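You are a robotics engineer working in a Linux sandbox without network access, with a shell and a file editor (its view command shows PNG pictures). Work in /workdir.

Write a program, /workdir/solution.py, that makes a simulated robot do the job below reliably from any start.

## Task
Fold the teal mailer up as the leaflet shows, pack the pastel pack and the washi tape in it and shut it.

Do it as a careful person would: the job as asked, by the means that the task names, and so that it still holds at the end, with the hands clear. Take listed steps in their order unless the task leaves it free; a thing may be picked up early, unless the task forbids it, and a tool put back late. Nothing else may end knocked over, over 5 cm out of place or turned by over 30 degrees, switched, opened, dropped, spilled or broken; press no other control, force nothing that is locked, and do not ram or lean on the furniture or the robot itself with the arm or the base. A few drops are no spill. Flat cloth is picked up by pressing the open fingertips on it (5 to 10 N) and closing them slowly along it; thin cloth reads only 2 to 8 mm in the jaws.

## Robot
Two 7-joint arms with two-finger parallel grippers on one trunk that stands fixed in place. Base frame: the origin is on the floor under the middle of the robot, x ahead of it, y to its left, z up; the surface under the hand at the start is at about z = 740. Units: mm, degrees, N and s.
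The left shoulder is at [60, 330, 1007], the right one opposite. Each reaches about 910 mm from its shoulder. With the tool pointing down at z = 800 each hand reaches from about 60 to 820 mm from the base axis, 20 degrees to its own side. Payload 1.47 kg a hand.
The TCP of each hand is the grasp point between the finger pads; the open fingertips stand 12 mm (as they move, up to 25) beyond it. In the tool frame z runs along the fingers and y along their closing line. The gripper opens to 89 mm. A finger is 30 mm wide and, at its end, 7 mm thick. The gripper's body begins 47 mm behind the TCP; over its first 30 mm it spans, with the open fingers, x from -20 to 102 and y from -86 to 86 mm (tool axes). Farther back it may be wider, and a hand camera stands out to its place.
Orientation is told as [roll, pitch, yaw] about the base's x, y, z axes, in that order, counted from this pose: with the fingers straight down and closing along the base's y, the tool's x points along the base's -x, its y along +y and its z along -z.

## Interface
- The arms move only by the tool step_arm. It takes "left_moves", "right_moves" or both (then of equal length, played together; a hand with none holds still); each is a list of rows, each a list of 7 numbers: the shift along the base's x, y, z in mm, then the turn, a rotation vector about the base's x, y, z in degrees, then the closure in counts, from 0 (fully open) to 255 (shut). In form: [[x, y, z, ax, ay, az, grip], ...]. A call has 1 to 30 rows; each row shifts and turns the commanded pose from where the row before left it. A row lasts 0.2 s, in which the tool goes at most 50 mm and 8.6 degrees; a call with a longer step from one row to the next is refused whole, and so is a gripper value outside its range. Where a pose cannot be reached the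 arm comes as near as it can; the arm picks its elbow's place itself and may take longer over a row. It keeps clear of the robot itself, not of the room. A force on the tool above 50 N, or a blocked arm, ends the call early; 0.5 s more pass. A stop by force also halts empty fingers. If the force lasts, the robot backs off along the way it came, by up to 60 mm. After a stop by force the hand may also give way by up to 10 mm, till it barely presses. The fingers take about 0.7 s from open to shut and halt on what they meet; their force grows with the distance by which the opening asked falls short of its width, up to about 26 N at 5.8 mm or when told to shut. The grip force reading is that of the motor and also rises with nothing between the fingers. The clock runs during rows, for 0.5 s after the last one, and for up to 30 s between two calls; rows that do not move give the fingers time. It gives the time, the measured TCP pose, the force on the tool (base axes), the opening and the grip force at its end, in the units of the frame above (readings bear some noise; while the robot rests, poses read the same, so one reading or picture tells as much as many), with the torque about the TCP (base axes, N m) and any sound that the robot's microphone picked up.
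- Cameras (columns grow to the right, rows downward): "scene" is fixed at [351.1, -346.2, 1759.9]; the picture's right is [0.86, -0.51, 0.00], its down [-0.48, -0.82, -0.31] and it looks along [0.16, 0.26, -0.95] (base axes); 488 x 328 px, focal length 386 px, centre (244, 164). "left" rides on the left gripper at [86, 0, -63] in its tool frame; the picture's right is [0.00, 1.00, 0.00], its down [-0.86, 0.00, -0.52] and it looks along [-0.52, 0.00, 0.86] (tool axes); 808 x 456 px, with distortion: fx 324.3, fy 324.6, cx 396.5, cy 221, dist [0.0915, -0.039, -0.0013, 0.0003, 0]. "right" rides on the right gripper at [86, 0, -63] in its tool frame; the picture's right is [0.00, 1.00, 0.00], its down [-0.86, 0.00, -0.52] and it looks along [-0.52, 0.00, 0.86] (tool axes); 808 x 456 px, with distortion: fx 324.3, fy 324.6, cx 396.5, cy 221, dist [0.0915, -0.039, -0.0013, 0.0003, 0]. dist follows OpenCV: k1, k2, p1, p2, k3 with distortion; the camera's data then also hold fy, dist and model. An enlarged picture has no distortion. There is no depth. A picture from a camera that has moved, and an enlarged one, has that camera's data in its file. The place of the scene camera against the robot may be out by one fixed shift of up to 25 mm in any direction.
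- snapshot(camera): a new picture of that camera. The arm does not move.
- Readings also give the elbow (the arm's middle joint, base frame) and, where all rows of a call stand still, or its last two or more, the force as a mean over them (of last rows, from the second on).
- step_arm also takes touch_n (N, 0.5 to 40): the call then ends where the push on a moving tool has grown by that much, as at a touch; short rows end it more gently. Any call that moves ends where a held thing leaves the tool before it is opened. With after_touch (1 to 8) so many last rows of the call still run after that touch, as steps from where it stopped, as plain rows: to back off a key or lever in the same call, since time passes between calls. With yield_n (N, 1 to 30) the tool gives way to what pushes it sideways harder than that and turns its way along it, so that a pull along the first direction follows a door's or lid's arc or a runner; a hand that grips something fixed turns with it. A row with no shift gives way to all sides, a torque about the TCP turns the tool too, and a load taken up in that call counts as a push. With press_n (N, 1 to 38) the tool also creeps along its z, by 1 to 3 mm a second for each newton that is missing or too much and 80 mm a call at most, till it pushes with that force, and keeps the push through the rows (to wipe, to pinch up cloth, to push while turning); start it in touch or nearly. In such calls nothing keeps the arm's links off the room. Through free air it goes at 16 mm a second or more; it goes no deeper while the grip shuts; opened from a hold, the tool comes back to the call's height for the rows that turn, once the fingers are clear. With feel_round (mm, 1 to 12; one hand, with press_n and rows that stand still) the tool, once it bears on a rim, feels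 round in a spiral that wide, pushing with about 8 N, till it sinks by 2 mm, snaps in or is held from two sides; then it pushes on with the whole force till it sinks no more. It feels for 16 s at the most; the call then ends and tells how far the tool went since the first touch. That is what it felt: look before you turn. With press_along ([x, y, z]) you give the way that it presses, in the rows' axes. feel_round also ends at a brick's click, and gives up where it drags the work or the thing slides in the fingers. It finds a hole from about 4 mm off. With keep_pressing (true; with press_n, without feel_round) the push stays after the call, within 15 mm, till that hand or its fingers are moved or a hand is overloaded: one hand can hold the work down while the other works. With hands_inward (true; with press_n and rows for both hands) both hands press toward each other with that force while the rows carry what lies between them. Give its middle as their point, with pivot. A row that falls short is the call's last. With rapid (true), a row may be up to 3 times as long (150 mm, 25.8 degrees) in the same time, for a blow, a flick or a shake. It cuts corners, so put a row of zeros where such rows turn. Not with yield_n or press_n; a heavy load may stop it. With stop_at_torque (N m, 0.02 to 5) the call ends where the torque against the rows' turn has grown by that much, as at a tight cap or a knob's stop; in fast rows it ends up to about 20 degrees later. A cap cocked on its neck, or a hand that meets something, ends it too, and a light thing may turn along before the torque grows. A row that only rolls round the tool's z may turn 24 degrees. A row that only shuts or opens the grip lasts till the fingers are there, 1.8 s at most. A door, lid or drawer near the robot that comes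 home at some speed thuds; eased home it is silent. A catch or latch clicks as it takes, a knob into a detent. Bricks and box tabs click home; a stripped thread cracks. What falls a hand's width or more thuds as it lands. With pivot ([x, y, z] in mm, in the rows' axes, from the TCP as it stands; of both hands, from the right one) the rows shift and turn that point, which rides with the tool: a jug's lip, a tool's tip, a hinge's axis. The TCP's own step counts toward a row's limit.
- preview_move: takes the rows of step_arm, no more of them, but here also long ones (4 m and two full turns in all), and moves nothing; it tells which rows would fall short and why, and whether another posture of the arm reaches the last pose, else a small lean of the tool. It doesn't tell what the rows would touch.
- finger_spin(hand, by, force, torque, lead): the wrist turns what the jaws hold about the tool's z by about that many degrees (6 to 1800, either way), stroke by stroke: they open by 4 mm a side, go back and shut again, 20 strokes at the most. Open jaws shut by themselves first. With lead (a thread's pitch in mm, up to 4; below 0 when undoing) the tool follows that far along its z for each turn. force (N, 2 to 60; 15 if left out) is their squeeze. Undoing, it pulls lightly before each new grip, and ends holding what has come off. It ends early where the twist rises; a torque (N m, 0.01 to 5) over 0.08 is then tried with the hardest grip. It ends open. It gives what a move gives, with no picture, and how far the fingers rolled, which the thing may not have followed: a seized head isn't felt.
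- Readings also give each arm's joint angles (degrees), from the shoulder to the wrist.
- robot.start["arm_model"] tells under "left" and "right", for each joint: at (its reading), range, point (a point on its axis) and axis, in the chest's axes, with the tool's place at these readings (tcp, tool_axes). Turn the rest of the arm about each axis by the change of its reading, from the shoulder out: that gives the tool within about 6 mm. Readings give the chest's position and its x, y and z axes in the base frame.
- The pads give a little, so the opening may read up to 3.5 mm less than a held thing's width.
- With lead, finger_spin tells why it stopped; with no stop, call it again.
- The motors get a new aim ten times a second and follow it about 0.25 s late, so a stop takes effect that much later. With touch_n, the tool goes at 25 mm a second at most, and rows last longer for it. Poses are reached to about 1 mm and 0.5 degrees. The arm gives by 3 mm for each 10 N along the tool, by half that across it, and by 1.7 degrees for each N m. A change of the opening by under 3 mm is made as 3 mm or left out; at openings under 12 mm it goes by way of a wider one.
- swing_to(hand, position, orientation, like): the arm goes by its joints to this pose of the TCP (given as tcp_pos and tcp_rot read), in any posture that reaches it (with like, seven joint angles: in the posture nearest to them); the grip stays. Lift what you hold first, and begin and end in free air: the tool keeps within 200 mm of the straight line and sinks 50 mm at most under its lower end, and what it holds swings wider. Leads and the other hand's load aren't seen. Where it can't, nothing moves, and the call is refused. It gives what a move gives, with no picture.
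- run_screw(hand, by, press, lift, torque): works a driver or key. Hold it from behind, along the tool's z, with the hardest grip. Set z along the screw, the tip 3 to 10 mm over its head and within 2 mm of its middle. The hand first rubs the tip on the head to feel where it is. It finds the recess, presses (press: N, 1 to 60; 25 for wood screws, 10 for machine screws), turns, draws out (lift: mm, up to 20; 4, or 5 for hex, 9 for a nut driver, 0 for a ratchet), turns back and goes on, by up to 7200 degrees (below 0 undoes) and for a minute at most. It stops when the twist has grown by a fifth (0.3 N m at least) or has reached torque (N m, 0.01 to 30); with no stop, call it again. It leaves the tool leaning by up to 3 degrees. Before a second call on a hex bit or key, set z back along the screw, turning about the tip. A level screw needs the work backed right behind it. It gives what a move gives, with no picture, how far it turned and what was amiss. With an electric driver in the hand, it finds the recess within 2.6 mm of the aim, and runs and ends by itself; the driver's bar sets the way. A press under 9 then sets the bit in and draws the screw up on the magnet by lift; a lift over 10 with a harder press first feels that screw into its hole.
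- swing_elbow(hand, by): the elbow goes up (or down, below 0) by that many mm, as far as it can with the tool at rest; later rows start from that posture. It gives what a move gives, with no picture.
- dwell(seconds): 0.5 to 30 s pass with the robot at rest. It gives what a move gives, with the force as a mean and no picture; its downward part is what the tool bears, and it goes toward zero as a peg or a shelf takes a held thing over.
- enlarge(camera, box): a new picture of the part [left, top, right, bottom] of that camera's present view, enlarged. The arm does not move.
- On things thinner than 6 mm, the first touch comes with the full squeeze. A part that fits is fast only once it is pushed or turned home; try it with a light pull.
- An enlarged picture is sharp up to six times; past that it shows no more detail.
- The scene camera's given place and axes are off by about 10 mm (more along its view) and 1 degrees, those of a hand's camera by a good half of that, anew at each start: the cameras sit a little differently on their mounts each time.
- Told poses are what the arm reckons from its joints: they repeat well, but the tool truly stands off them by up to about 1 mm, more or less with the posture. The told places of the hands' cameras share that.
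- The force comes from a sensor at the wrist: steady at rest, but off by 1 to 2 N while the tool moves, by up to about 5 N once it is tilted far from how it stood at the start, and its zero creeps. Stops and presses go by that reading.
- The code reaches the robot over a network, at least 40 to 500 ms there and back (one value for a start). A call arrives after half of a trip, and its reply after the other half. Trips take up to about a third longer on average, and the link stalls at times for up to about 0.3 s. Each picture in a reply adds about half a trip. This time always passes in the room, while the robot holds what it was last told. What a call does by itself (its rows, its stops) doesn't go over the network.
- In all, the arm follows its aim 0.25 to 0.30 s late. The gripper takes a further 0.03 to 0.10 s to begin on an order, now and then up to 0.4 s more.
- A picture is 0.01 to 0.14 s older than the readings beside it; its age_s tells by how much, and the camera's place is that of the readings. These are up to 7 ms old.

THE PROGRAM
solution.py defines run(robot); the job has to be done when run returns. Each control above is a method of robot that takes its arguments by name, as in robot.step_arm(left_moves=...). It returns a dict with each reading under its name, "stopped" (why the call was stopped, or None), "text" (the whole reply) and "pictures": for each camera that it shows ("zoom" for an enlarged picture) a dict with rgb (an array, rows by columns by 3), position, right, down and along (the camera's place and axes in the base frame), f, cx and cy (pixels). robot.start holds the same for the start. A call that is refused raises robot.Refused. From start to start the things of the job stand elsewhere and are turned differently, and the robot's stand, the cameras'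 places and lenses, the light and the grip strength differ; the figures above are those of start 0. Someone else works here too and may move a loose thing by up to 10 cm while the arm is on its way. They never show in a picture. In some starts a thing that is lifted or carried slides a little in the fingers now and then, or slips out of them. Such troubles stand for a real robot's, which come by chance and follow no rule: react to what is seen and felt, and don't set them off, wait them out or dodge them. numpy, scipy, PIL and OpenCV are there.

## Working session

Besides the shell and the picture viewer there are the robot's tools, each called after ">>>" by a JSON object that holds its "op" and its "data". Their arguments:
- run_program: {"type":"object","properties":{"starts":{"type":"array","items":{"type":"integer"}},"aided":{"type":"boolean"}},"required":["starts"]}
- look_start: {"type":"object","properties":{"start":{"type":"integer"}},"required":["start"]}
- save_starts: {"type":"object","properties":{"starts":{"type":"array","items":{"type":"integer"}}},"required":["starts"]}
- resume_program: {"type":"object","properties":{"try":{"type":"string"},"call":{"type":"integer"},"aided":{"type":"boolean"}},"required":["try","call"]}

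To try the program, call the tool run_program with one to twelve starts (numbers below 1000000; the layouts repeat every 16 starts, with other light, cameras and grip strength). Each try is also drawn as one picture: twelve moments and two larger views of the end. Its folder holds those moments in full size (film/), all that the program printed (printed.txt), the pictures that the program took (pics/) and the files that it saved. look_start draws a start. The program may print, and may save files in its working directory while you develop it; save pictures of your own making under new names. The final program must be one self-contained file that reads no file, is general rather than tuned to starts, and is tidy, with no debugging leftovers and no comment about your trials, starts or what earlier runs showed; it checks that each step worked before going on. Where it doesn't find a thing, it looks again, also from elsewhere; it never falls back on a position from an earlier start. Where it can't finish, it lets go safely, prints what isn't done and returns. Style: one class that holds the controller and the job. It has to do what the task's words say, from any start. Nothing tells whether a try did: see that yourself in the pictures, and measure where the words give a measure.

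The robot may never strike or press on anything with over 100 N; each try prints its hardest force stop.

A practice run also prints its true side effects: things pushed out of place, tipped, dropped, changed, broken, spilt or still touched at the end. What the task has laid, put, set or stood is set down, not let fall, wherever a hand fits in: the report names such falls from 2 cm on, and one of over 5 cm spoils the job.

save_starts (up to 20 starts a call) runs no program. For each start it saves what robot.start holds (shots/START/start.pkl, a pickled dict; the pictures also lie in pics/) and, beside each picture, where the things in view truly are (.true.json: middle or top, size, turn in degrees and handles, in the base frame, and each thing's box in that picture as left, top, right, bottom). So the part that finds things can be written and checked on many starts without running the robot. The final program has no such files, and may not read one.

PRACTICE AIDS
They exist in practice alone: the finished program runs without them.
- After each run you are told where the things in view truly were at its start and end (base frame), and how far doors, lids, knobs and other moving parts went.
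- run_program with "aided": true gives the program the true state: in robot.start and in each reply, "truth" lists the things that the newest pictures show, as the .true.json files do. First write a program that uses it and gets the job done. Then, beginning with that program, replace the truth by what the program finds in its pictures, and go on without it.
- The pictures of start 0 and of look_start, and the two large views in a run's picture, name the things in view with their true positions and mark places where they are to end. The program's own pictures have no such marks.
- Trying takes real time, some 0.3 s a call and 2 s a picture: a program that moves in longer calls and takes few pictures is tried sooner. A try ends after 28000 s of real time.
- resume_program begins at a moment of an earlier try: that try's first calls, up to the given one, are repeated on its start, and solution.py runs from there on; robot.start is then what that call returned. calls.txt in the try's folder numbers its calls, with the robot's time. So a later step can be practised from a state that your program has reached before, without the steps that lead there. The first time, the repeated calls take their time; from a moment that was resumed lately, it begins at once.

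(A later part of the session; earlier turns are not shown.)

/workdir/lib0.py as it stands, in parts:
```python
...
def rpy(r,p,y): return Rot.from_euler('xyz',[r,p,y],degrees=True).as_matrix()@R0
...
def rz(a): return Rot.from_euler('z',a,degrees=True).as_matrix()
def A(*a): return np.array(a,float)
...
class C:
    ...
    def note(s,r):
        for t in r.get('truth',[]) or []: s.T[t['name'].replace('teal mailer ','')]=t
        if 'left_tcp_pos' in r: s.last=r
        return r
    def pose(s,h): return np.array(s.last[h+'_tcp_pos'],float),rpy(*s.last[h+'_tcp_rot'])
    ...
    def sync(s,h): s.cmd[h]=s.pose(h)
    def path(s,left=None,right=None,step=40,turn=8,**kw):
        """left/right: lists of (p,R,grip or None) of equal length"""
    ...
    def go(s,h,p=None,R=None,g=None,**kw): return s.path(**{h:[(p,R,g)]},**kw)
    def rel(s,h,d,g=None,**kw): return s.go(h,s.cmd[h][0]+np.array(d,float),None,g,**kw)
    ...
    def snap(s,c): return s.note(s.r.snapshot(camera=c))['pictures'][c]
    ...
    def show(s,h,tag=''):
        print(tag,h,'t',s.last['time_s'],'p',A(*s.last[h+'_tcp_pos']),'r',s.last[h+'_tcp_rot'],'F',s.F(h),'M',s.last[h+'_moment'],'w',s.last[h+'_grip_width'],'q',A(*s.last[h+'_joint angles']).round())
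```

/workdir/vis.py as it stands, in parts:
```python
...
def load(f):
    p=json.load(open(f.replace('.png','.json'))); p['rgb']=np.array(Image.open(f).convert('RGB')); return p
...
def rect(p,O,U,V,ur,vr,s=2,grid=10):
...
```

View /workdir/pics/m.png

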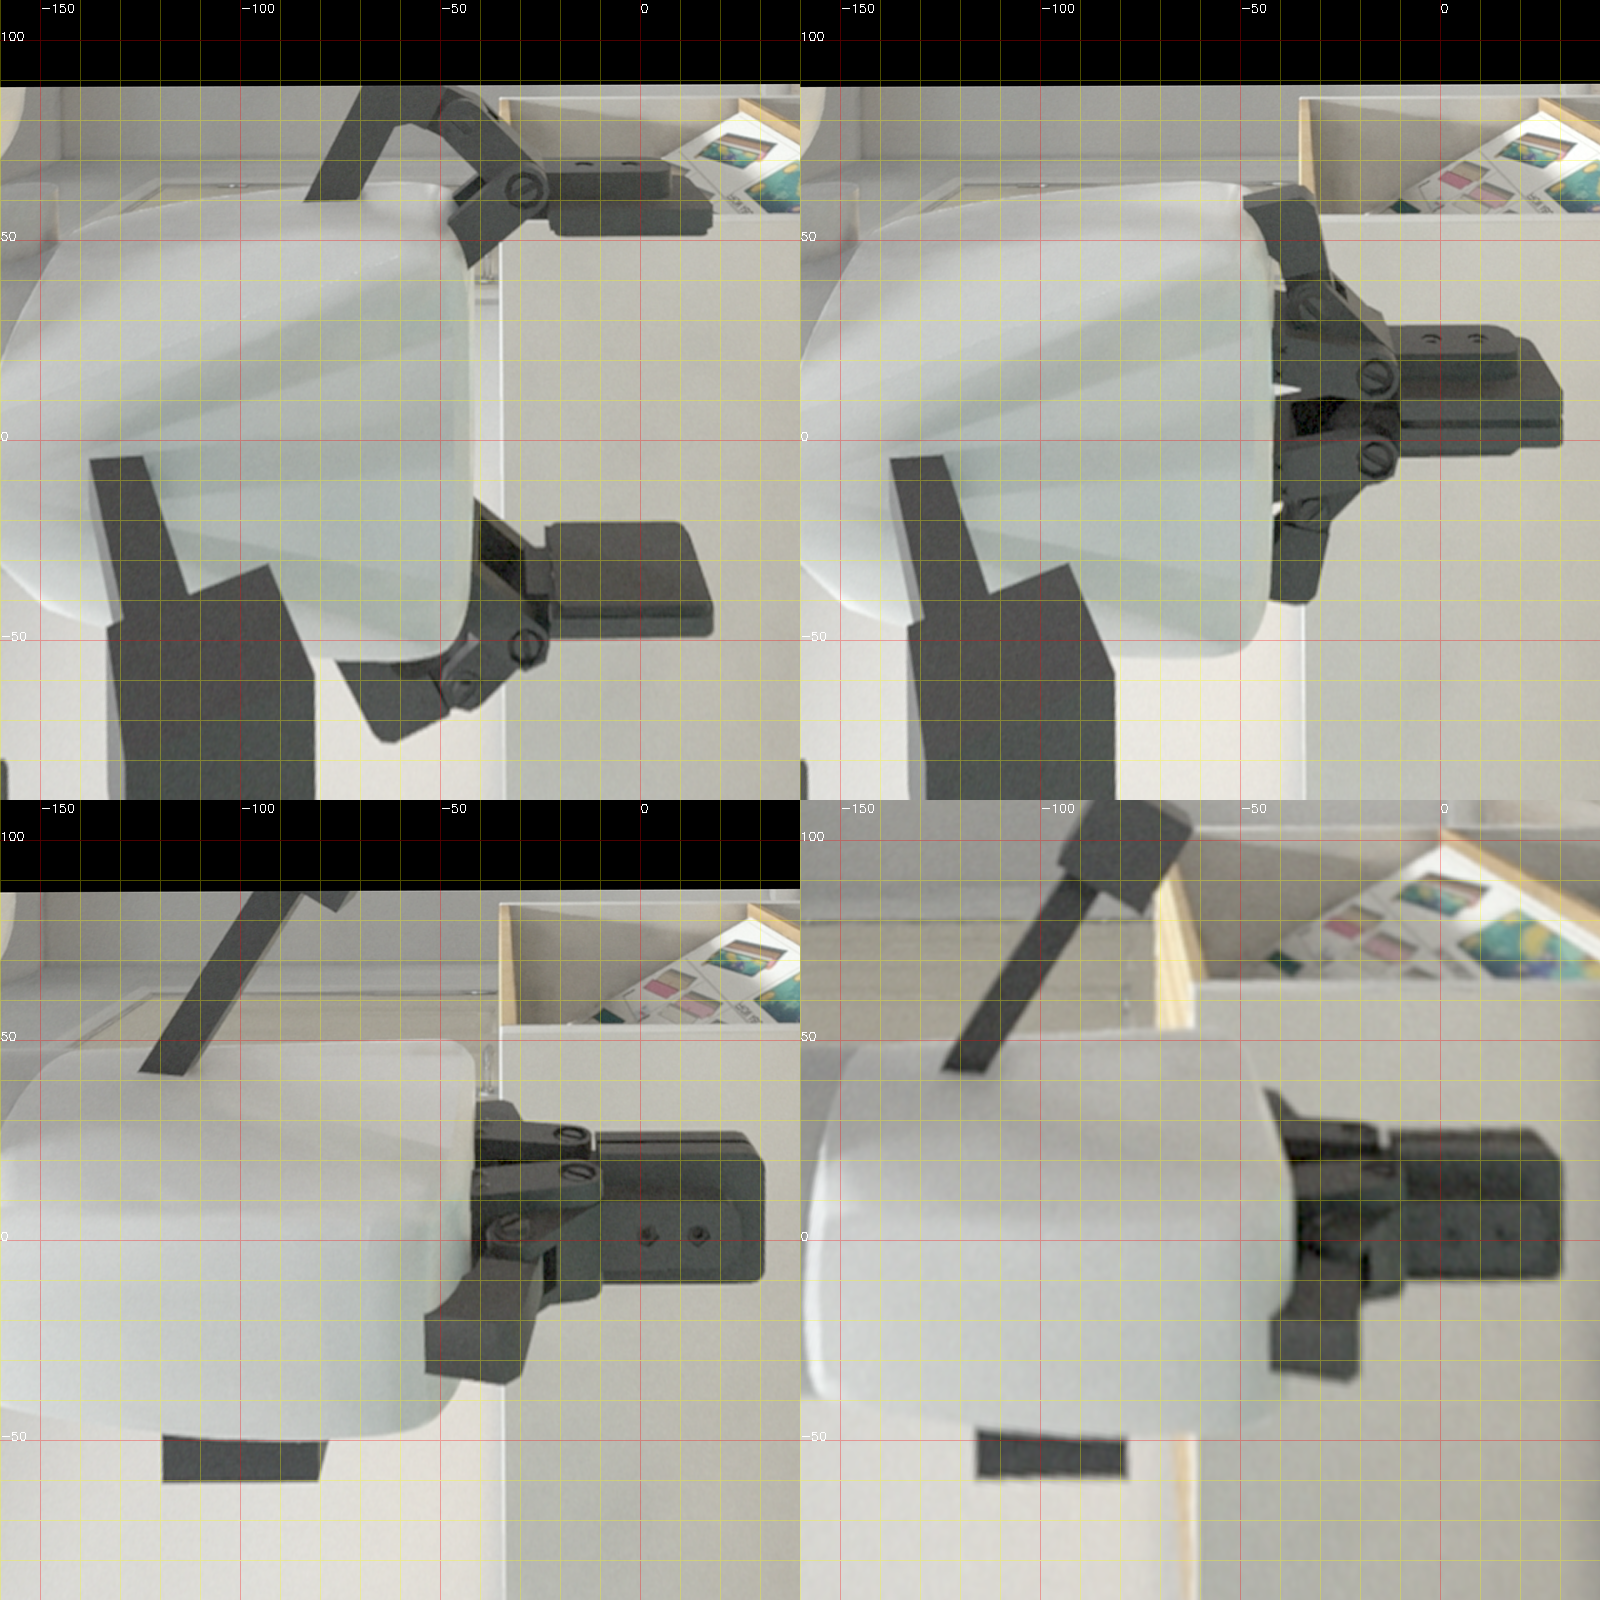

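```bash
cd /workdir; python3 -c "
from vis import *
ims=[]
for i in range(16):
    p=load(f'shots/{i}/pics/000_scene.png')
    im=rect(p,(0,0,740),(0,-1,0),(1,0,0),(-650,650),(150,1200),0.38,100)
    cv2.putText(im,str(i),(200,40),0,1,(255,255,255),2)
    ims.append(im)
Image.fromarray(np.vstack([np.hstack(ims[4*k:4*k+4]) for k in range(4)])).save('pics/m.png')
p=load('runs/003_start1/pics/014_left.png')
a=np.radians(-154.7)
im=rect(p,(590,5,743),(np.cos(a),np.sin(a),0),(-np.sin(a),np.cos(a),0),(-250,250),(-140,320),3,10)
Image.fromarray(im).save('pics/m2.png')
"
```

```text
(no output)
```

View /workdir/pics/m.png

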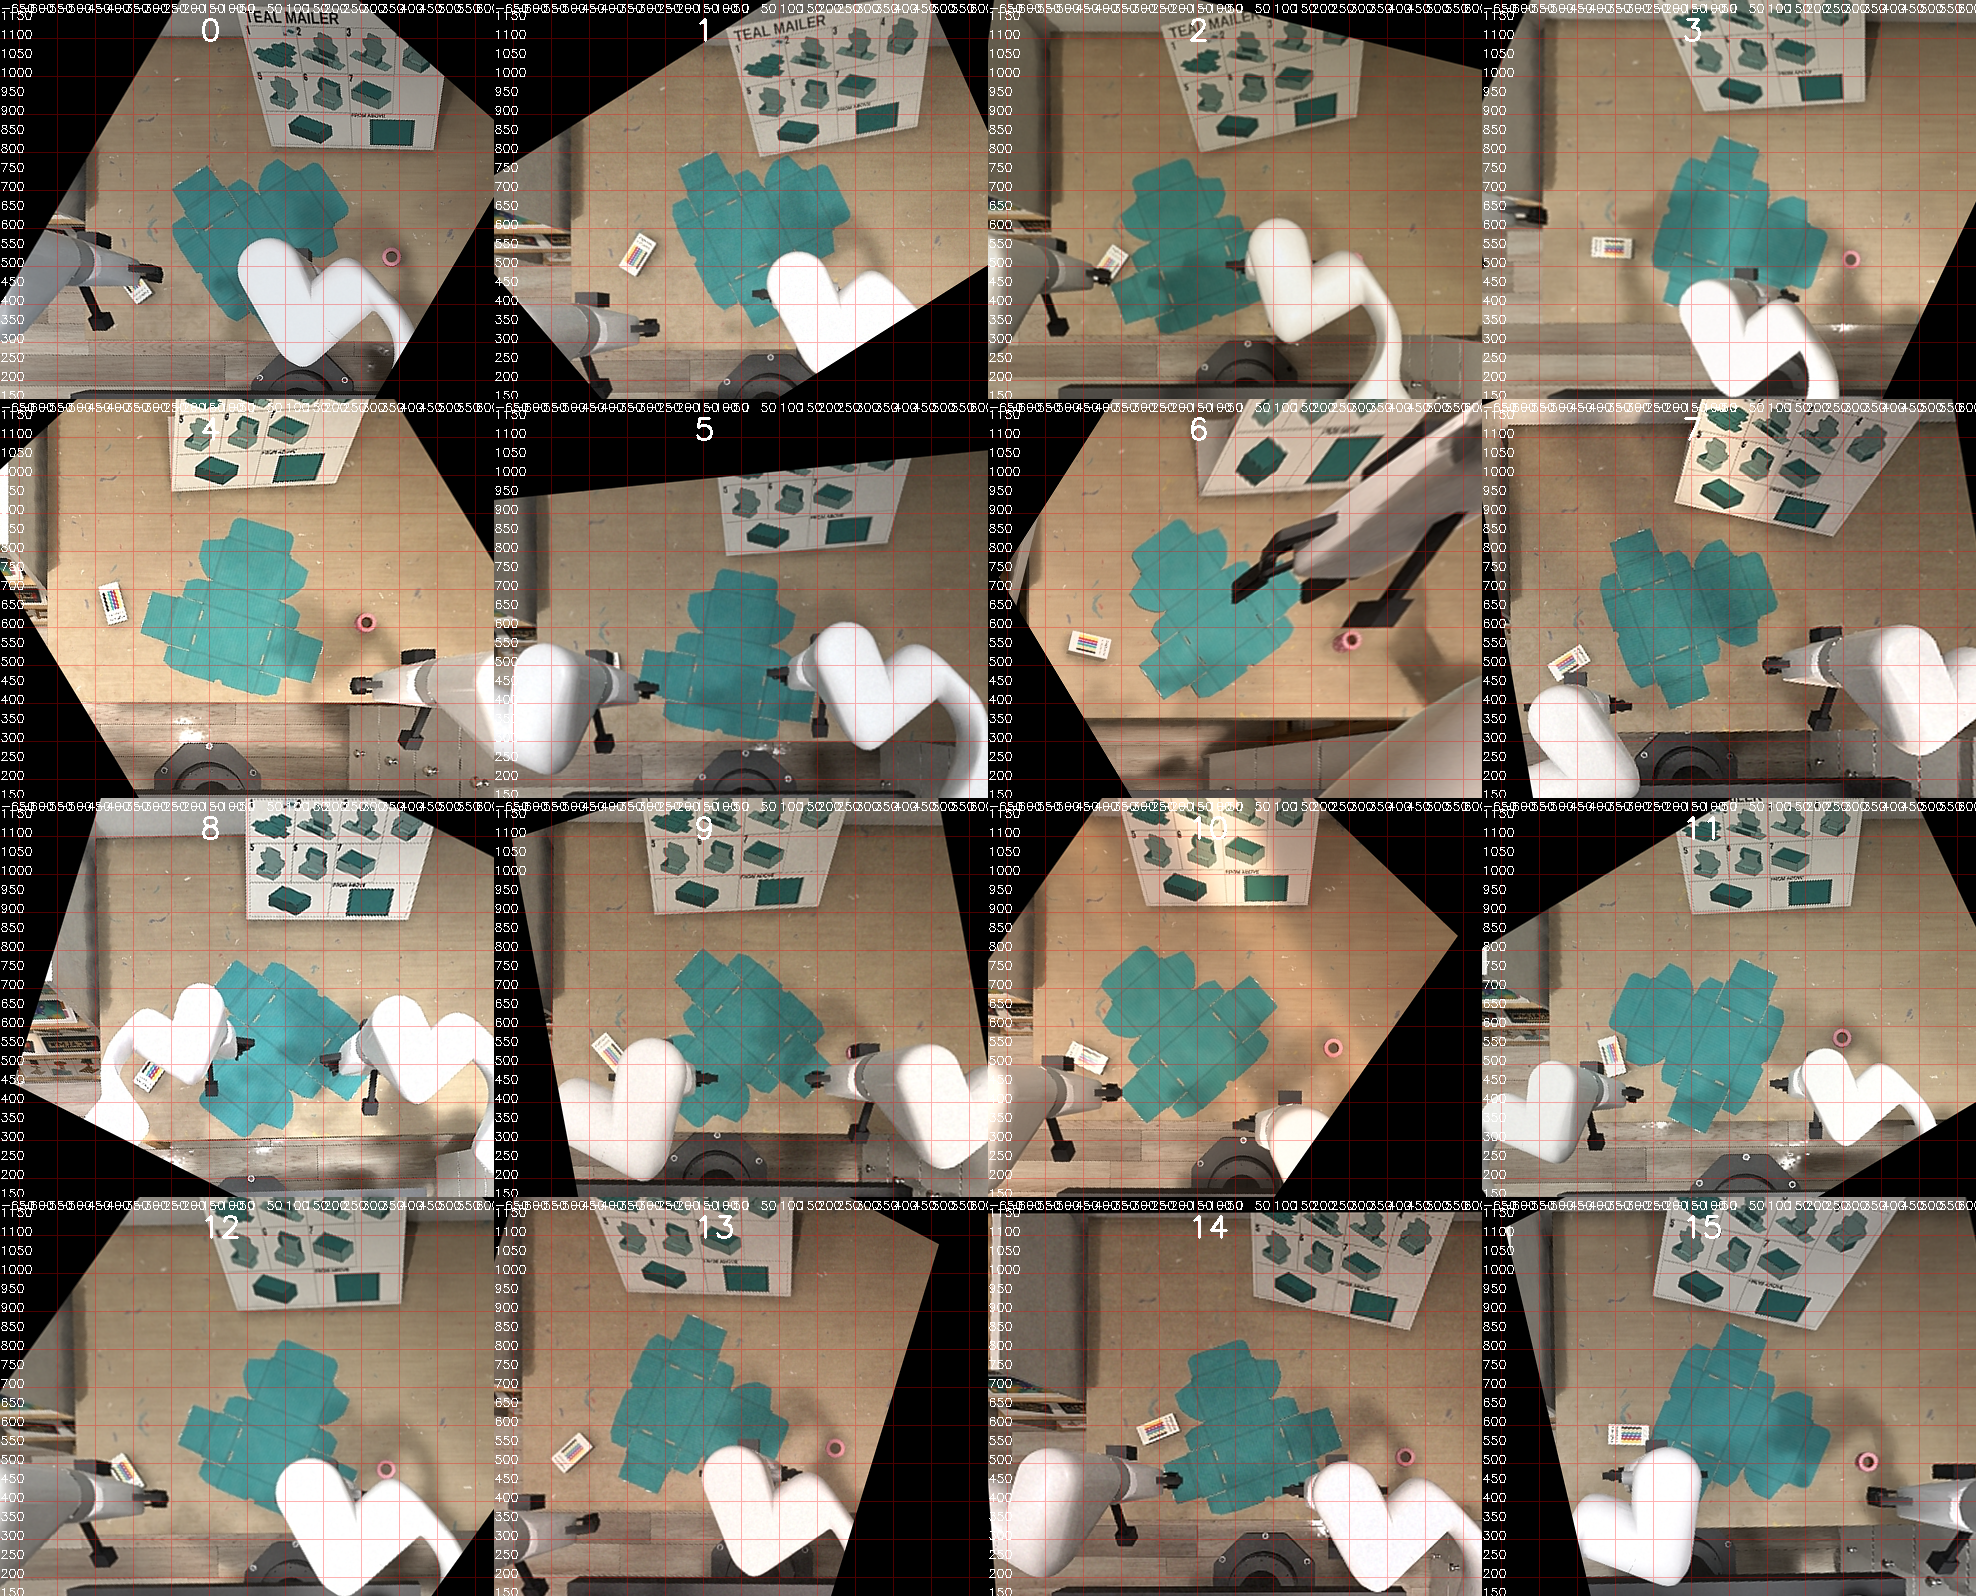

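View /workdir/pics/m2.png

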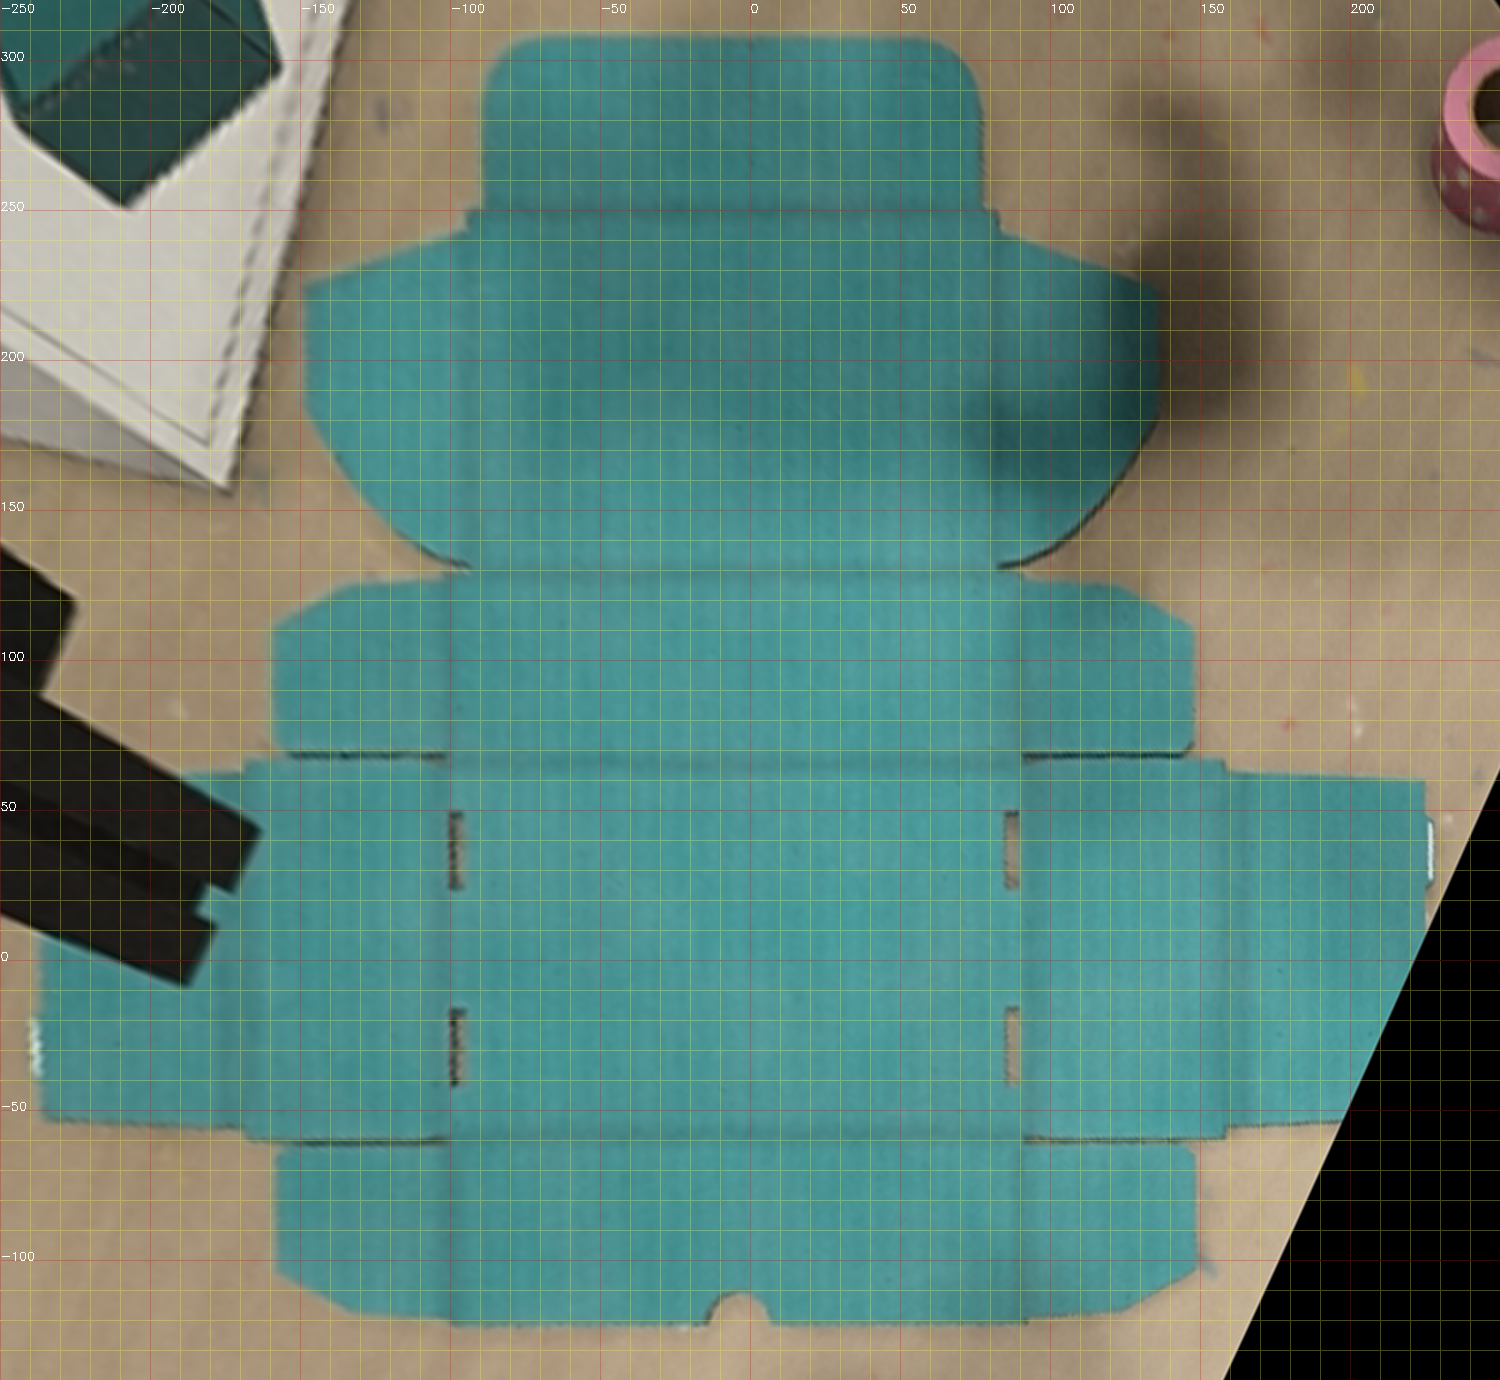

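```bash
cd /workdir; cat >> lib0.py <<'E'
    def box(s):
        m=s.T['teal mailer']; s.bc=A(m['centre'][0],m['centre'][1],740); s.by=m['yaw']; s.BR=rz(s.by)
    def B(s,u,v,h): return s.bc+s.BR@A(u,v,h)
    def toB(s,p): return s.BR.T@(np.array(p)-s.bc)
    def ang(s,tag=''):
        ab=lambda k:''.join(w[0] for w in k.split())
        m=s.T['teal mailer']
        print(tag,'|',m['centre'],m['yaw'],m['tilt'],' '.join(f"{ab(k)}={t['now']:.0f}" for k,t in sorted(s.T.items()) if 'now' in t and abs(t['now'])>0.6))
    def tip(s,h,p,R=None,g=None,**kw):
        R=s.cmd[h][1] if R is None else R
        return s.go(h,np.array(p)-25*R[:,2],R,g,**kw)
    def tippos(s,h):
        p,R=s.pose(h); return p+25*R[:,2]
E
cat > e2.py <<'E'
def run(robot):
    c=C(robot); c.box()
    Rl=rpy(0,0,c.by+180); Rr=rpy(0,0,c.by+90)
    c.path(left=[(c.B(-40,0,60),rpy(0,0,c.by+360),255)],right=[(c.B(245,0,60),Rr,255)])
    r=c.rel('left',(0,0,-50),touch_n=3,step=4); c.show('left','touch'); print(r['text'])
    r=robot.step_arm(left_moves=[[0,0,0,0,0,0,255]]*5,press_n=12,keep_pressing=True); c.note(r); c.show('left','press'); print(r['text'])
    c.sync('left')
    r=c.rel('right',(0,0,-50),touch_n=2,step=3); c.show('right','touch')
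    c.note(robot.dwell(seconds=.5)); c.show('right','dwell')
    r=c.rel('right',(0,0,0.5)); c.show('right','up')
    r=c.rel('right',c.BR@A(-15,0,0),touch_n=3,step=1); c.show('right','edge'); print(c.toB(c.tippos('right')))
    c.snap('right'); c.ang()
    for k in range(10):
        c.rel('right',c.BR@A(-0.3*k,0,3)); c.show('right'); print(c.toB(c.tippos('right'))); c.ang()
    c.snap('right'); c.ang()
    c.snap('scene'); c.ang()
E
cat lib0.py e2.py > solution.py
```

```text
(no output)
```

>>> {"op": "run_program", "data": {"starts": [5], "aided": true}}

```text
start 5: the program ran to its end; ended at 26 s after 20 calls; force stops 0; side effects: none; picture: runs/006_start5/film.png
truly, at the start (base frame, mm): teal mailer middle [448.0, 31.0, 741.0], turned -101.0 degrees; pastel pack middle [506.0, 360.0, 749.0], turned -175.0 degrees; teal mailer inside top [452.0, 30.0, 743.0], turned -101.0 degrees; washi tape middle [466.0, -290.0, 749.0], turned -58.0 degrees; teal mailer right wall top middle [417.0, -131.0, 741.0], turned to 0.0 degrees (shut 90.0, open 0.0); teal mailer right inner wall middle [411.0, -165.0, 741.0], turned to 0.0 degrees (shut 90.0, open 0.0); teal mailer right outer wall middle [424.0, -97.0, 741.0], turned to 0.0 degrees (shut 90.0, open 0.0); teal mailer left front ear middle [381.0, 168.0, 741.0], turned to -0.0 degrees (shut 90.0, open 0.0); teal mailer left wall top middle [479.0, 193.0, 741.0], turned to 0.0 degrees (shut 90.0, open 0.0); teal mailer left inner wall middle [486.0, 226.0, 741.0], turned to 0.0 degrees (shut 90.0, open 0.0); teal mailer left outer wall middle [473.0, 158.0, 741.0], turned to 0.0 degrees (shut 90.0, open 0.0); teal mailer right back ear middle [515.0, -107.0, 741.0], turned to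 0.0 degrees (shut 90.0, open 0.0); teal mailer right front ear middle [335.0, -72.0, 741.0], turned to -0.0 degrees (shut 90.0, open 0.0); teal mailer left back ear middle [561.0, 133.0, 741.0], turned to 0.0 degrees (shut 90.0, open 0.0); teal mailer front wall middle [357.0, 48.0, 741.0], turned to 0.0 degrees (shut 90.0, open 0.0); teal mailer right lid wing middle [609.0, -113.0, 741.0], turned to 0.0 degrees (shut 90.0, open 0.0)
truly, at the end (base frame, mm): teal mailer middle [448.0, 31.0, 741.0], turned -101.0 degrees; pastel pack middle [506.0, 360.0, 749.0], turned -175.0 degrees; teal mailer inside top [452.0, 30.0, 743.0], turned -101.0 degrees; washi tape middle [466.0, -290.0, 749.0], turned -58.0 degrees; teal mailer right inner wall middle [411.0, -165.0, 741.0], turned to 0.0 degrees (shut 90.0, open 0.0); teal mailer right wall top middle [417.0, -131.0, 741.0], turned to 0.0 degrees (shut 90.0, open 0.0); teal mailer left outer wall middle [473.0, 158.0, 741.0], turned to 0.0 degrees (shut 90.0, open 0.0); teal mailer right outer wall middle [424.0, -97.0, 741.0], turned to 0.0 degrees (shut 90.0, open 0.0); teal mailer left front ear middle [381.0, 168.0, 741.0], turned to -0.0 degrees (shut 90.0, open 0.0); teal mailer left wall top middle [479.0, 193.0, 741.0], turned to 0.0 degrees (shut 90.0, open 0.0); teal mailer front wall middle [357.0, 48.0, 741.0], turned to 0.0 degrees (shut 90.0, open 0.0); teal mailer left back ear middle [561.0, 133.0, 741.0], turned to 0.0 degrees (shut 90.0, open 0.0); teal mailer right back ear middle [515.0, -107.0, 741.0], turned to 0.0 degrees (shut 90.0, open 0.0); teal mailer left inner wall middle [486.0, 226.0, 741.0], turned to 0.0 degrees (shut 90.0, open 0.0); teal mailer right front ear middle [335.0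, -72.0, 741.0], turned to -0.0 degrees (shut 90.0, open 0.0); teal mailer back wall middle [540.0, 13.0, 741.0], turned to -0.0 degrees (shut 90.0, open 0.0)
truly, parts that move: teal mailer right wall top turns from 90 (shut) to 0 (open) degrees: 0 at the start, 0 to 0 on the way, 0 at the end; teal mailer right inner wall turns from 90 (shut) to 0 (open) degrees: 0 at the start, 0 to 0 on the way, 0 at the end; teal mailer right outer wall turns from 90 (shut) to 0 (open) degrees: 0 at the start, 0 to 0 on the way, 0 at the end; teal mailer left front ear turns from 90 (shut) to 0 (open) degrees: -0 at the start, -0 to -0 on the way, -0 at the end; teal mailer left wall top turns from 90 (shut) to 0 (open) degrees: 0 at the start, 0 to 0 on the way, 0 at the end; teal mailer left inner wall turns from 90 (shut) to 0 (open) degrees: 0 at the start, 0 to 0 on the way, 0 at the end; teal mailer left outer wall turns from 90 (shut) to 0 (open) degrees: 0 at the start, 0 to 0 on the way, 0 at the end; teal mailer right back ear turns from 90 (shut) to 0 (open) degrees: 0 at the start, 0 to 0 on the way, 0 at the end
148.   10.   31. -155.]
[219.    3.3  31.6]
 | [448.0, 31.0, 741.0] -101.0 0 
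  off right 41.4 1.7 ["right joints allow a turn about the tool's z of: [360.0, -20.0]"]
 right t 20.1 p [ 409.3 -184.7  799.6] r [0.1, -0.2, -9.3] F [-0.1  0.1  0.1] M [-0.01, -0.01, 0.0] w 0.0 q [  97.    4.  -74.  148.    7.   31. -153.]
[219.1   3.3  34.6]
 | [448.0, 31.0, 741.0] -101.0 0 
  off right 41.7 1.7 ["right joints allow a turn about the tool's z of: [360.0, -20.0]"]
 right t 20.9 p [ 410.  -183.5  802.7] r [0.1, -0.2, -9.3] F [-0.2  0.1  0.2] M [-0.02, -0.03, 0.0] w 0.0 q [  98.    3.  -74.  148.    5.   32. -152.]
[217.8   3.7  37.7]
 | [448.0, 31.0, 741.0] -101.0 0 
  off right 41.9 1.7 ["right joints allow a turn about the tool's z of: [360.0, -20.0]"]
 right t 21.7 p [ 410.1 -182.7  806. ] r [0.1, -0.2, -9.3] F [-0.1  0.2  0.3] M [-0.02, -0.01, 0.01] w 0.0 q [  98.    1.  -75.  147.    1.   32. -149.]
[217.    3.7  41. ]
 | [448.0, 31.0, 741.0] -101.0 0 
  off right 41.8 1.7 ["right joints allow a turn about the tool's z of: [360.0, -70.0]"]
 right t 22.5 p [ 410.8 -180.7  808.8] r [0.1, -0.2, -9.3] F [-0.2  0.   0.1] M [0.0, -0.03, 0.0] w 0.0 q [  98.   -0.  -76.  147.   -0.   33. -147.]
[214.9   4.   43.8]
 | [448.0, 31.0, 741.0] -101.0 0 
  off right 42.6 1.7 ["right joints allow a turn about the tool's z of: [320.0, -70.0]"]
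 right t 23.3 p [ 411.4 -178.8  812.5] r [0.1, -0.2, -9.3] F [-0.1  0.3  0.1] M [-0.04, -0.02, 0.0] w 0.0 q [  98.   -2.  -75.  147.   -3.   34. -145.]
[212.9   4.2  47.5]
 | [448.0, 31.0, 741.0] -101.0 0 
  off right 42.7 1.7 ["right joints allow a turn about the tool's z of: [320.0, -70.0]"]
 right t 24.1 p [ 410.7 -176.6  815.7] r [0.1, -0.2, -9.3] F [-0.1  0.3  0. ] M [-0.05, -0.02, 0.0] w 0.0 q [  98.   -3.  -74.  146.   -5.   34. -143.]
[210.9   3.1  50.7]
 | [448.0, 31.0, 741.0] -101.0 0 
  off right 42.2 1.7 ["right joints allow a turn about the tool's z of: [320.0, -70.0]"]
 right t 24.9 p [ 411.9 -174.4  818.2] r [0.1, -0.2, -9.3] F [0.  0.1 0.3] M [-0.01, 0.0, 0.0] w 0.0 q [  98.   -3.  -74.  146.   -6.   35. -143.]
[208.5   3.8  53.2]
 | [448.0, 31.0, 741.0] -101.0 0 
  off right 42.7 1.6 ["right joints allow a turn about the tool's z of: [320.0, -70.0]"]
 right t 25.7 p [ 412.4 -171.8  821.7] r [0.1, -0.2, -9.4] F [-0.1  0.1  0. ] M [-0.02, -0.01, 0.0] w 0.0 q [  97.   -4.  -74.  145.   -7.   36. -142.]
[205.8   3.8  56.7]
 | [448.0, 31.0, 741.0] -101.0 0 
 | [448.0, 31.0, 741.0] -101.0 0 
 | [448.0, 31.0, 741.0] -101.0 0
```

```bash
cd /workdir; head -c 5000 runs/006_start5/printed.txt
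```

```text
  off left 68.7 23.4 ['left hand out of reach, approached as far as the arm can: row 11 (row 11: joint 7 at its end (1 is at the shoulder); short by 23.0 mm and 8.0 degrees)', "left joints allow a turn about the tool's z of: [0.0, -350.0]", "right joints allow a turn about the tool's z of: [320.0, -70.0]"]
  off right 41.6 1.7 ['left hand out of reach, approached as far as the arm can: row 11 (row 11: joint 7 at its end (1 is at the shoulder); short by 23.0 mm and 8.0 degrees)', "left joints allow a turn about the tool's z of: [0.0, -350.0]", "right joints allow a turn about the tool's z of: [320.0, -70.0]"]
  off left 74.6 24.9 ["left joints allow a turn about the tool's z of: [0.0, -350.0]"]
touch left t 7.2 p [445.8 106.9 814.2] r [-0.4, 0.4, -76.1] F [-0.1  0.1  0. ] M [-0.02, -0.01, -0.01] w 0.0 q [ 135.  -94.  -80.  126.  -87.  101. -176.]
time_s: 7.2
left_tcp_pos: [445.8, 106.9, 814.2]
left_tcp_rot: [-0.4, 0.4, -76.1]
left_wrist_force: [-0.1, 0.1, 0.0]
left_moment: [-0.02, -0.01, -0.01]
left_grip_width: 0.0
left_gripper_force: 22.9
left_joint angles: [135.2, -93.9, -80.0, 125.5, -86.9, 100.7, -175.5]
left_elbow: [304.0, 499.9, 996.0]
right_tcp_pos: [406.5, -200.5, 840.4]
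right_tcp_rot: [0.1, -0.2, -9.3]
right_wrist_force: [-0.1, 0.2, 0.2]
right_moment: [-0.02, -0.01, 0.0]
right_grip_width: 0.0
right_gripper_force: 22.4
right_joint angles: [82.6, -14.5, -63.1, 147.1, -19.9, 41.1, -135.2]
right_elbow: [100.0, -385.9, 1297.0]
left joints allow a turn about the tool's z of: [0.0, -350.0]
chest position: [0.2, -0.2, 1006.8]
chest axes: [[1.0, 0.0, 0.0], [0.0, 1.0, 0.0], [0.0, 0.0, 1.0]]
press left t 8.0 p [445.8 106.8 814.4] r [-0.4, 0.3, -76.1] F [-0.2  0.1  0. ] M [-0.03, -0.02, 0.0] w 0.0 q [ 135.  -94.  -80.  126.  -87.  101. -176.]
time_s: 8.0
left_tcp_pos: [445.8, 106.8, 814.4]
left_tcp_rot: [-0.4, 0.3, -76.1]
left_wrist_force: [-0.2, 0.1, 0.0]
left_still pressing with: 12
left_moment: [-0.03, -0.02, 0.0]
left_grip_width: 0.0
left_gripper_force: 22.3
left_joint angles: [135.2, -93.9, -80.0, 125.5, -86.9, 100.7, -175.5]
left_elbow: [304.0, 499.9, 996.0]
left hand out of reach, approached as far as the arm can: row 1 (row 1: joint 7 at its end (1 is at the shoulder); short by 0.0 mm and 0.0 degrees)
right_tcp_pos: [406.5, -200.5, 840.4]
right_tcp_rot: [0.1, -0.2, -9.3]
right_wrist_force: [-0.1, 0.2, 0.2]
right_moment: [-0.02, -0.01, 0.01]
right_grip_width: 0.0
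right_gripper_force: 23.3
right_joint angles: [82.6, -14.5, -63.1, 147.1, -19.9, 41.1, -135.2]
right_elbow: [100.0, -385.9, 1297.0]
left joints allow a turn about the tool's z of: [0.0, -350.0]
chest position: [0.2, -0.2, 1006.8]
chest axes: [[1.0, 0.0, 0.0], [0.0, 1.0, 0.0], [0.0, 0.0, 1.0]]
  off right 42.4 1.7 ["right joints allow a turn about the tool's z of: [360.0, -20.0]"]
touch right t 12.0 p [ 406.9 -200.6  791.1] r [0.1, -0.2, -9.3] F [0.1 0.2 0.2] M [-0.03, 0.02, 0.0] w 0.0 q [  92.    4.  -70.  150.    7.   29. -155.]
dwell right t 13.1 p [ 406.8 -200.5  791.1] r [0.1, -0.2, -9.3] F [0.1 0.1 0.2] M [-0.03, 0.03, 0.01] w 0.0 q [  92.    4.  -70.  150.    7.   29. -155.]
  off right 42.0 1.7 ["right joints allow a turn about the tool's z of: [360.0, -20.0]"]
up right t 13.9 p [ 406.8 -200.5  791.1] r [0.1, -0.2, -9.3] F [0.1 0.2 0.2] M [-0.04, 0.03, 0.01] w 0.0 q [  92.    4.  -70.  150.    7.   29. -155.]
  off right 42.0 1.7 ["right joints allow a turn about the tool's z of: [360.0, -20.0]"]
edge right t 17.5 p [ 409.5 -185.9  791.2] r [0.1, -0.2, -9.3] F [-0.2  0.4  0. ] M [-0.06, -0.04, 0.0] w 0.0 q [  94.    7.  -69.  148.   14.   30. -158.]
[220.2   3.7  26.2]
 | [448.0, 31.0, 741.0] -101.0 0 
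  off right 41.6 1.7 ["right joints allow a turn about the tool's z of: [360.0, -20.0]"]
 right t 18.4 p [ 409.6 -185.7  793.7] r [0.1, -0.2, -9.3] F [-0.3  0.2  0. ] M [-0.03, -0.05, 0.0] w 0.0 q [  94.    6.  -71.  148.   12.   30. -157.]
[220.    3.7  28.7]
 | [448.0, 31.0, 741.0] -101.0 0 
  off right 41.6 1.7 ["right joints allow a turn about the tool's z of: [360.0, -20.0]"]
 right t 19.2 p [ 409.4 -184.6  796.6] r [0.1, -0.2, -9.3] F [-0.2  0.3  0. ] M [-0.03, -0.03, 0.0] w 0.0 q [  96.    5.  -72.  148.   10.   31. -155.]
[219.    3.3  31.6]
 | [448.0, 31.0, 741.0] -101.0 0 
  off right 41.4 1.7 ["right joints allow a turn about the tool's z of: [360.0, -20.0]"]
 right t 20.1 p [ 409.3 -184.7  799.6] r [0.1, -0.2, -9.3] F [-0.1  0.1  0.1] M [-0.01, -0.01, 0.0] w 0.0 q [  97.    4.  -74.  148.    7.   31. -153.]
[219.1   3.3  34.6]
 | [448.0, 31.0, 741.0] -101.0 0 
  off right 41.7 1.7 ["right joints allow a turn about the tool's z of: [360.0, -20.0]"]
 right t 20.9 p [ 410.  -183.5  802.7] r [0.1, -0.2, -9.3] F [-0.2  0.1  0.2] M [-0.02, -0.03, 0.0] w 0.0 q [  98.    3.  -74.  148.    5.   32. -152.]
[217.8   3.7  37.7]
 | [448.0, 31.0, 741.0] -101.0 0 
  off right 41.9 1.7 ["right joints allow a turn about the tool's z of: [360.0, -20.0]"]
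 right t 21.7 p [ 410.1 -182.7  806. ] r [0.1, -0.2, -9.3] F [-0.1  0.2  0.3] M [-0.02, -0.01
```

```bash
cd /workdir; cat > lib0.py <<'E'
import numpy as np, pickle, cv2, time
from scipy.spatial.transform import Rotation as Rot
R0=np.diag([-1.,1.,-1.])
def rpy(r,p,y): return Rot.from_euler('xyz',[r,p,y],degrees=True).as_matrix()@R0
def rx(a): return Rot.from_euler('x',a,degrees=True).as_matrix()
def ry(a): return Rot.from_euler('y',a,degrees=True).as_matrix()
def rz(a): return Rot.from_euler('z',a,degrees=True).as_matrix()
def A(*a): return np.array(a,float)
def sd(a): return np.sin(np.radians(a))
def cd(a): return np.cos(np.radians(a))
np.set_printoptions(precision=1,suppress=True,linewidth=200)
TIP=25.
def ori(o): return Rot.from_rotvec([o[1],o[2],0],degrees=True).as_matrix()@rz(o[0])@R0
def unori(R,h):
    z=R[:,2]; ax=np.cross([0,0,-1],z); n=np.linalg.norm(ax); t=ax/max(n,1e-9)*np.degrees(np.arctan2(n,-z[2]))
    Y=Rot.from_rotvec(-t,degrees=True).as_matrix()@R@R0; y=np.degrees(np.arctan2(Y[1,0],Y[0,0]))
    y=(y+35)%360-35 if h=='left' else 35-(35-y)%360
    return A(y,t[0],t[1])
def O(yaw,lean=0,to=0):
    """hand's body leans by `lean` degrees toward azimuth `to`"""
    return A(yaw,-sd(to)*lean,cd(to)*lean)
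class C:
    """state of a hand: tip position (closed finger tips) and orientation (yaw,tx,ty)"""
    def __init__(s,robot):
        s.r=robot; s.last=robot.start; s.T={}; s.note(robot.start)
        if 'left_tcp_pos' not in robot.start: s.note(robot.dwell(seconds=0.5))
        s.grip={h:int(np.clip(255*(1-s.last[h+'_grip_width']/88.8),0,255)) for h in('left','right')}
        for h in s.grip:
            if s.grip[h]<5: s.grip[h]=0
            if s.grip[h]>235: s.grip[h]=255
        s.p={}; s.o={}
        for h in s.grip: s.sync(h)
    def note(s,r):
        for t in r.get('truth',[]) or []: s.T[t['name'].replace('teal mailer ','')]=t
        if 'left_tcp_pos' in r: s.last=r
        return r
    def pose(s,h): return np.array(s.last[h+'_tcp_pos'],float),rpy(*s.last[h+'_tcp_rot'])
    def tip(s,h):
        p,R=s.pose(h); return p+TIP*R[:,2]
    def F(s,h): return np.array(s.last.get(h+'_mean force',s.last[h+'_wrist_force']),float)
    def sync(s,h): s.p[h]=s.tip(h); s.o[h]=unori(s.pose(h)[1],h)
    def path(s,left=None,right=None,step=40,turn=8,quiet=False,**kw):
        """left/right: lists of (tip,o,grip) of equal length; None keeps"""
        W={h:w for h,w in(('left',left),('right',right)) if w}
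        n=len(next(iter(W.values()))); rows={h:[] for h in W}
        cur={h:(s.p[h],s.o[h]) for h in W}
        for i in range(n):
            k=1; tg={}
            for h,w in W.items():
                e=tuple(w[i])+(None,None)
                p=cur[h][0] if e[0] is None else np.array(e[0],float); o=cur[h][1] if e[1] is None else np.array(e[1],float)
                do=o-cur[h][1]
                k=max(k,int(np.ceil(np.linalg.norm(p-cur[h][0])/step-1e-6)),int(np.ceil(np.linalg.norm(do)/turn-1e-6)))
                tg[h]=(p,o)
                if e[2] is not None: s.grip[h]=int(e[2])
            for h in W:
                (p0,o0),(p1,o1)=cur[h],tg[h]; Ra=ori(o0); pa=p0-TIP*Ra[:,2]
                for j in range(1,k+1):
                    Rb=ori(o0+(o1-o0)*j/k); pb=p0+(p1-p0)*j/k-TIP*Rb[:,2]
                    rows[h].append([*map(float,pb-pa),*map(float,Rot.from_matrix(Rb@Ra.T).as_rotvec(degrees=True)),s.grip[h]]); pa,Ra=pb,Rb
                cur[h]=tg[h]
        N=len(next(iter(rows.values())))
        for i in range(0,N,30):
            r=s.note(s.r.step_arm(**{h+'_moves':rows[h][i:i+30] for h in W},**kw))
            odd=[l for l in r['text'].split('\n') if not l.startswith(('left_','right_','chest','time_s')) and 'joints allow' not in l]
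            if odd and not quiet: print('  #',odd)
            if r['stopped'] or 'out of reach' in r['text']:
                for h in W: s.sync(h)
                return r
        for h in W:
            s.p[h],s.o[h]=cur[h]
            if 'press_n' in kw or 'yield_n' in kw: s.sync(h)
            e=np.linalg.norm(s.tip(h)-s.p[h]); ea=np.degrees(Rot.from_matrix(s.pose(h)[1]@ori(s.o[h]).T).magnitude())
            if e>5 or ea>3: print('  off',h,round(e,1),round(ea,1))
        return r
    def go(s,h,p=None,o=None,g=None,**kw): return s.path(**{h:[(p,o,g)]},**kw)
    def rel(s,h,d,g=None,**kw): return s.go(h,s.p[h]+np.array(d,float),None,g,**kw)
    def setgrip(s,h,g):
        s.grip[h]=int(g); return s.note(s.r.step_arm(**{h+'_moves':[[0,0,0,0,0,0,int(g)]]}))
    def dwell(s,t=.5): return s.note(s.r.dwell(seconds=t))
    def snap(s,c): return s.note(s.r.snapshot(camera=c))['pictures'][c]
    def zoom(s,c,box): return s.note(s.r.enlarge(camera=c,box=[int(b) for b in box]))['pictures']['zoom']
    def show(s,h,tag='',q=False):
        print(tag,h[0],'t',s.last['time_s'],'tip',s.toB(s.tip(h)),'cmd',s.toB(s.p[h]),'F',s.BR.T@s.F(h),'w',s.last[h+'_grip_width'],*(('q',A(*s.last[h+'_joint angles']).round()) if q else ()))
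    def box(s):
        m=s.T['teal mailer']; s.bc=A(m['centre'][0],m['centre'][1],740); s.by=m['yaw']; s.BR=rz(s.by)
    def B(s,u,v,h): return s.bc+s.BR@A(u,v,h)
    def D(s,u,v,h): return s.BR@A(u,v,h)
    def toB(s,p): return s.BR.T@(np.array(p)-s.bc)
    def ang(s,tag=''):
        ab=lambda k:''.join(w[0] for w in k.split())
        m=s.T['teal mailer']
        print(tag,'|',m['centre'],m['yaw'],m['tilt'],' '.join(f"{ab(k)}={t['now']:.0f}" for k,t in sorted(s.T.items()) if 'now' in t and abs(t['now'])>0.6))
E
cat > e2.py <<'E'
def run(robot):
    c=C(robot); c.box()
    c.path(left=[(c.B(-40,0,30),O(c.by+180),255)],right=[(c.B(245,0,30),O(c.by+90),255)])
    r=c.rel('left',(0,0,-40),touch_n=3,step=4); c.show('left','touch',1)
    r=c.path(left=[(None,)]*5,press_n=12,keep_pressing=True);  c.show('left','press')
    r=c.rel('right',(0,0,-40),touch_n=2,step=3); c.show('right','touch',1)
    c.dwell(); c.show('right','dwell')
    r=c.rel('right',(0,0,1)); c.show('right','up')
    r=c.rel('right',c.D(-15,0,0),touch_n=3,step=1); c.show('right','edge')
    c.snap('right'); c.ang()
    for k in range(10):
        c.rel('right',c.D(-0.2*k,0,3)); c.show('right'); c.ang()
    c.snap('right'); c.ang()
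    c.snap('scene'); c.ang()
E
cat lib0.py e2.py > solution.py
```

```text
(no output)
```

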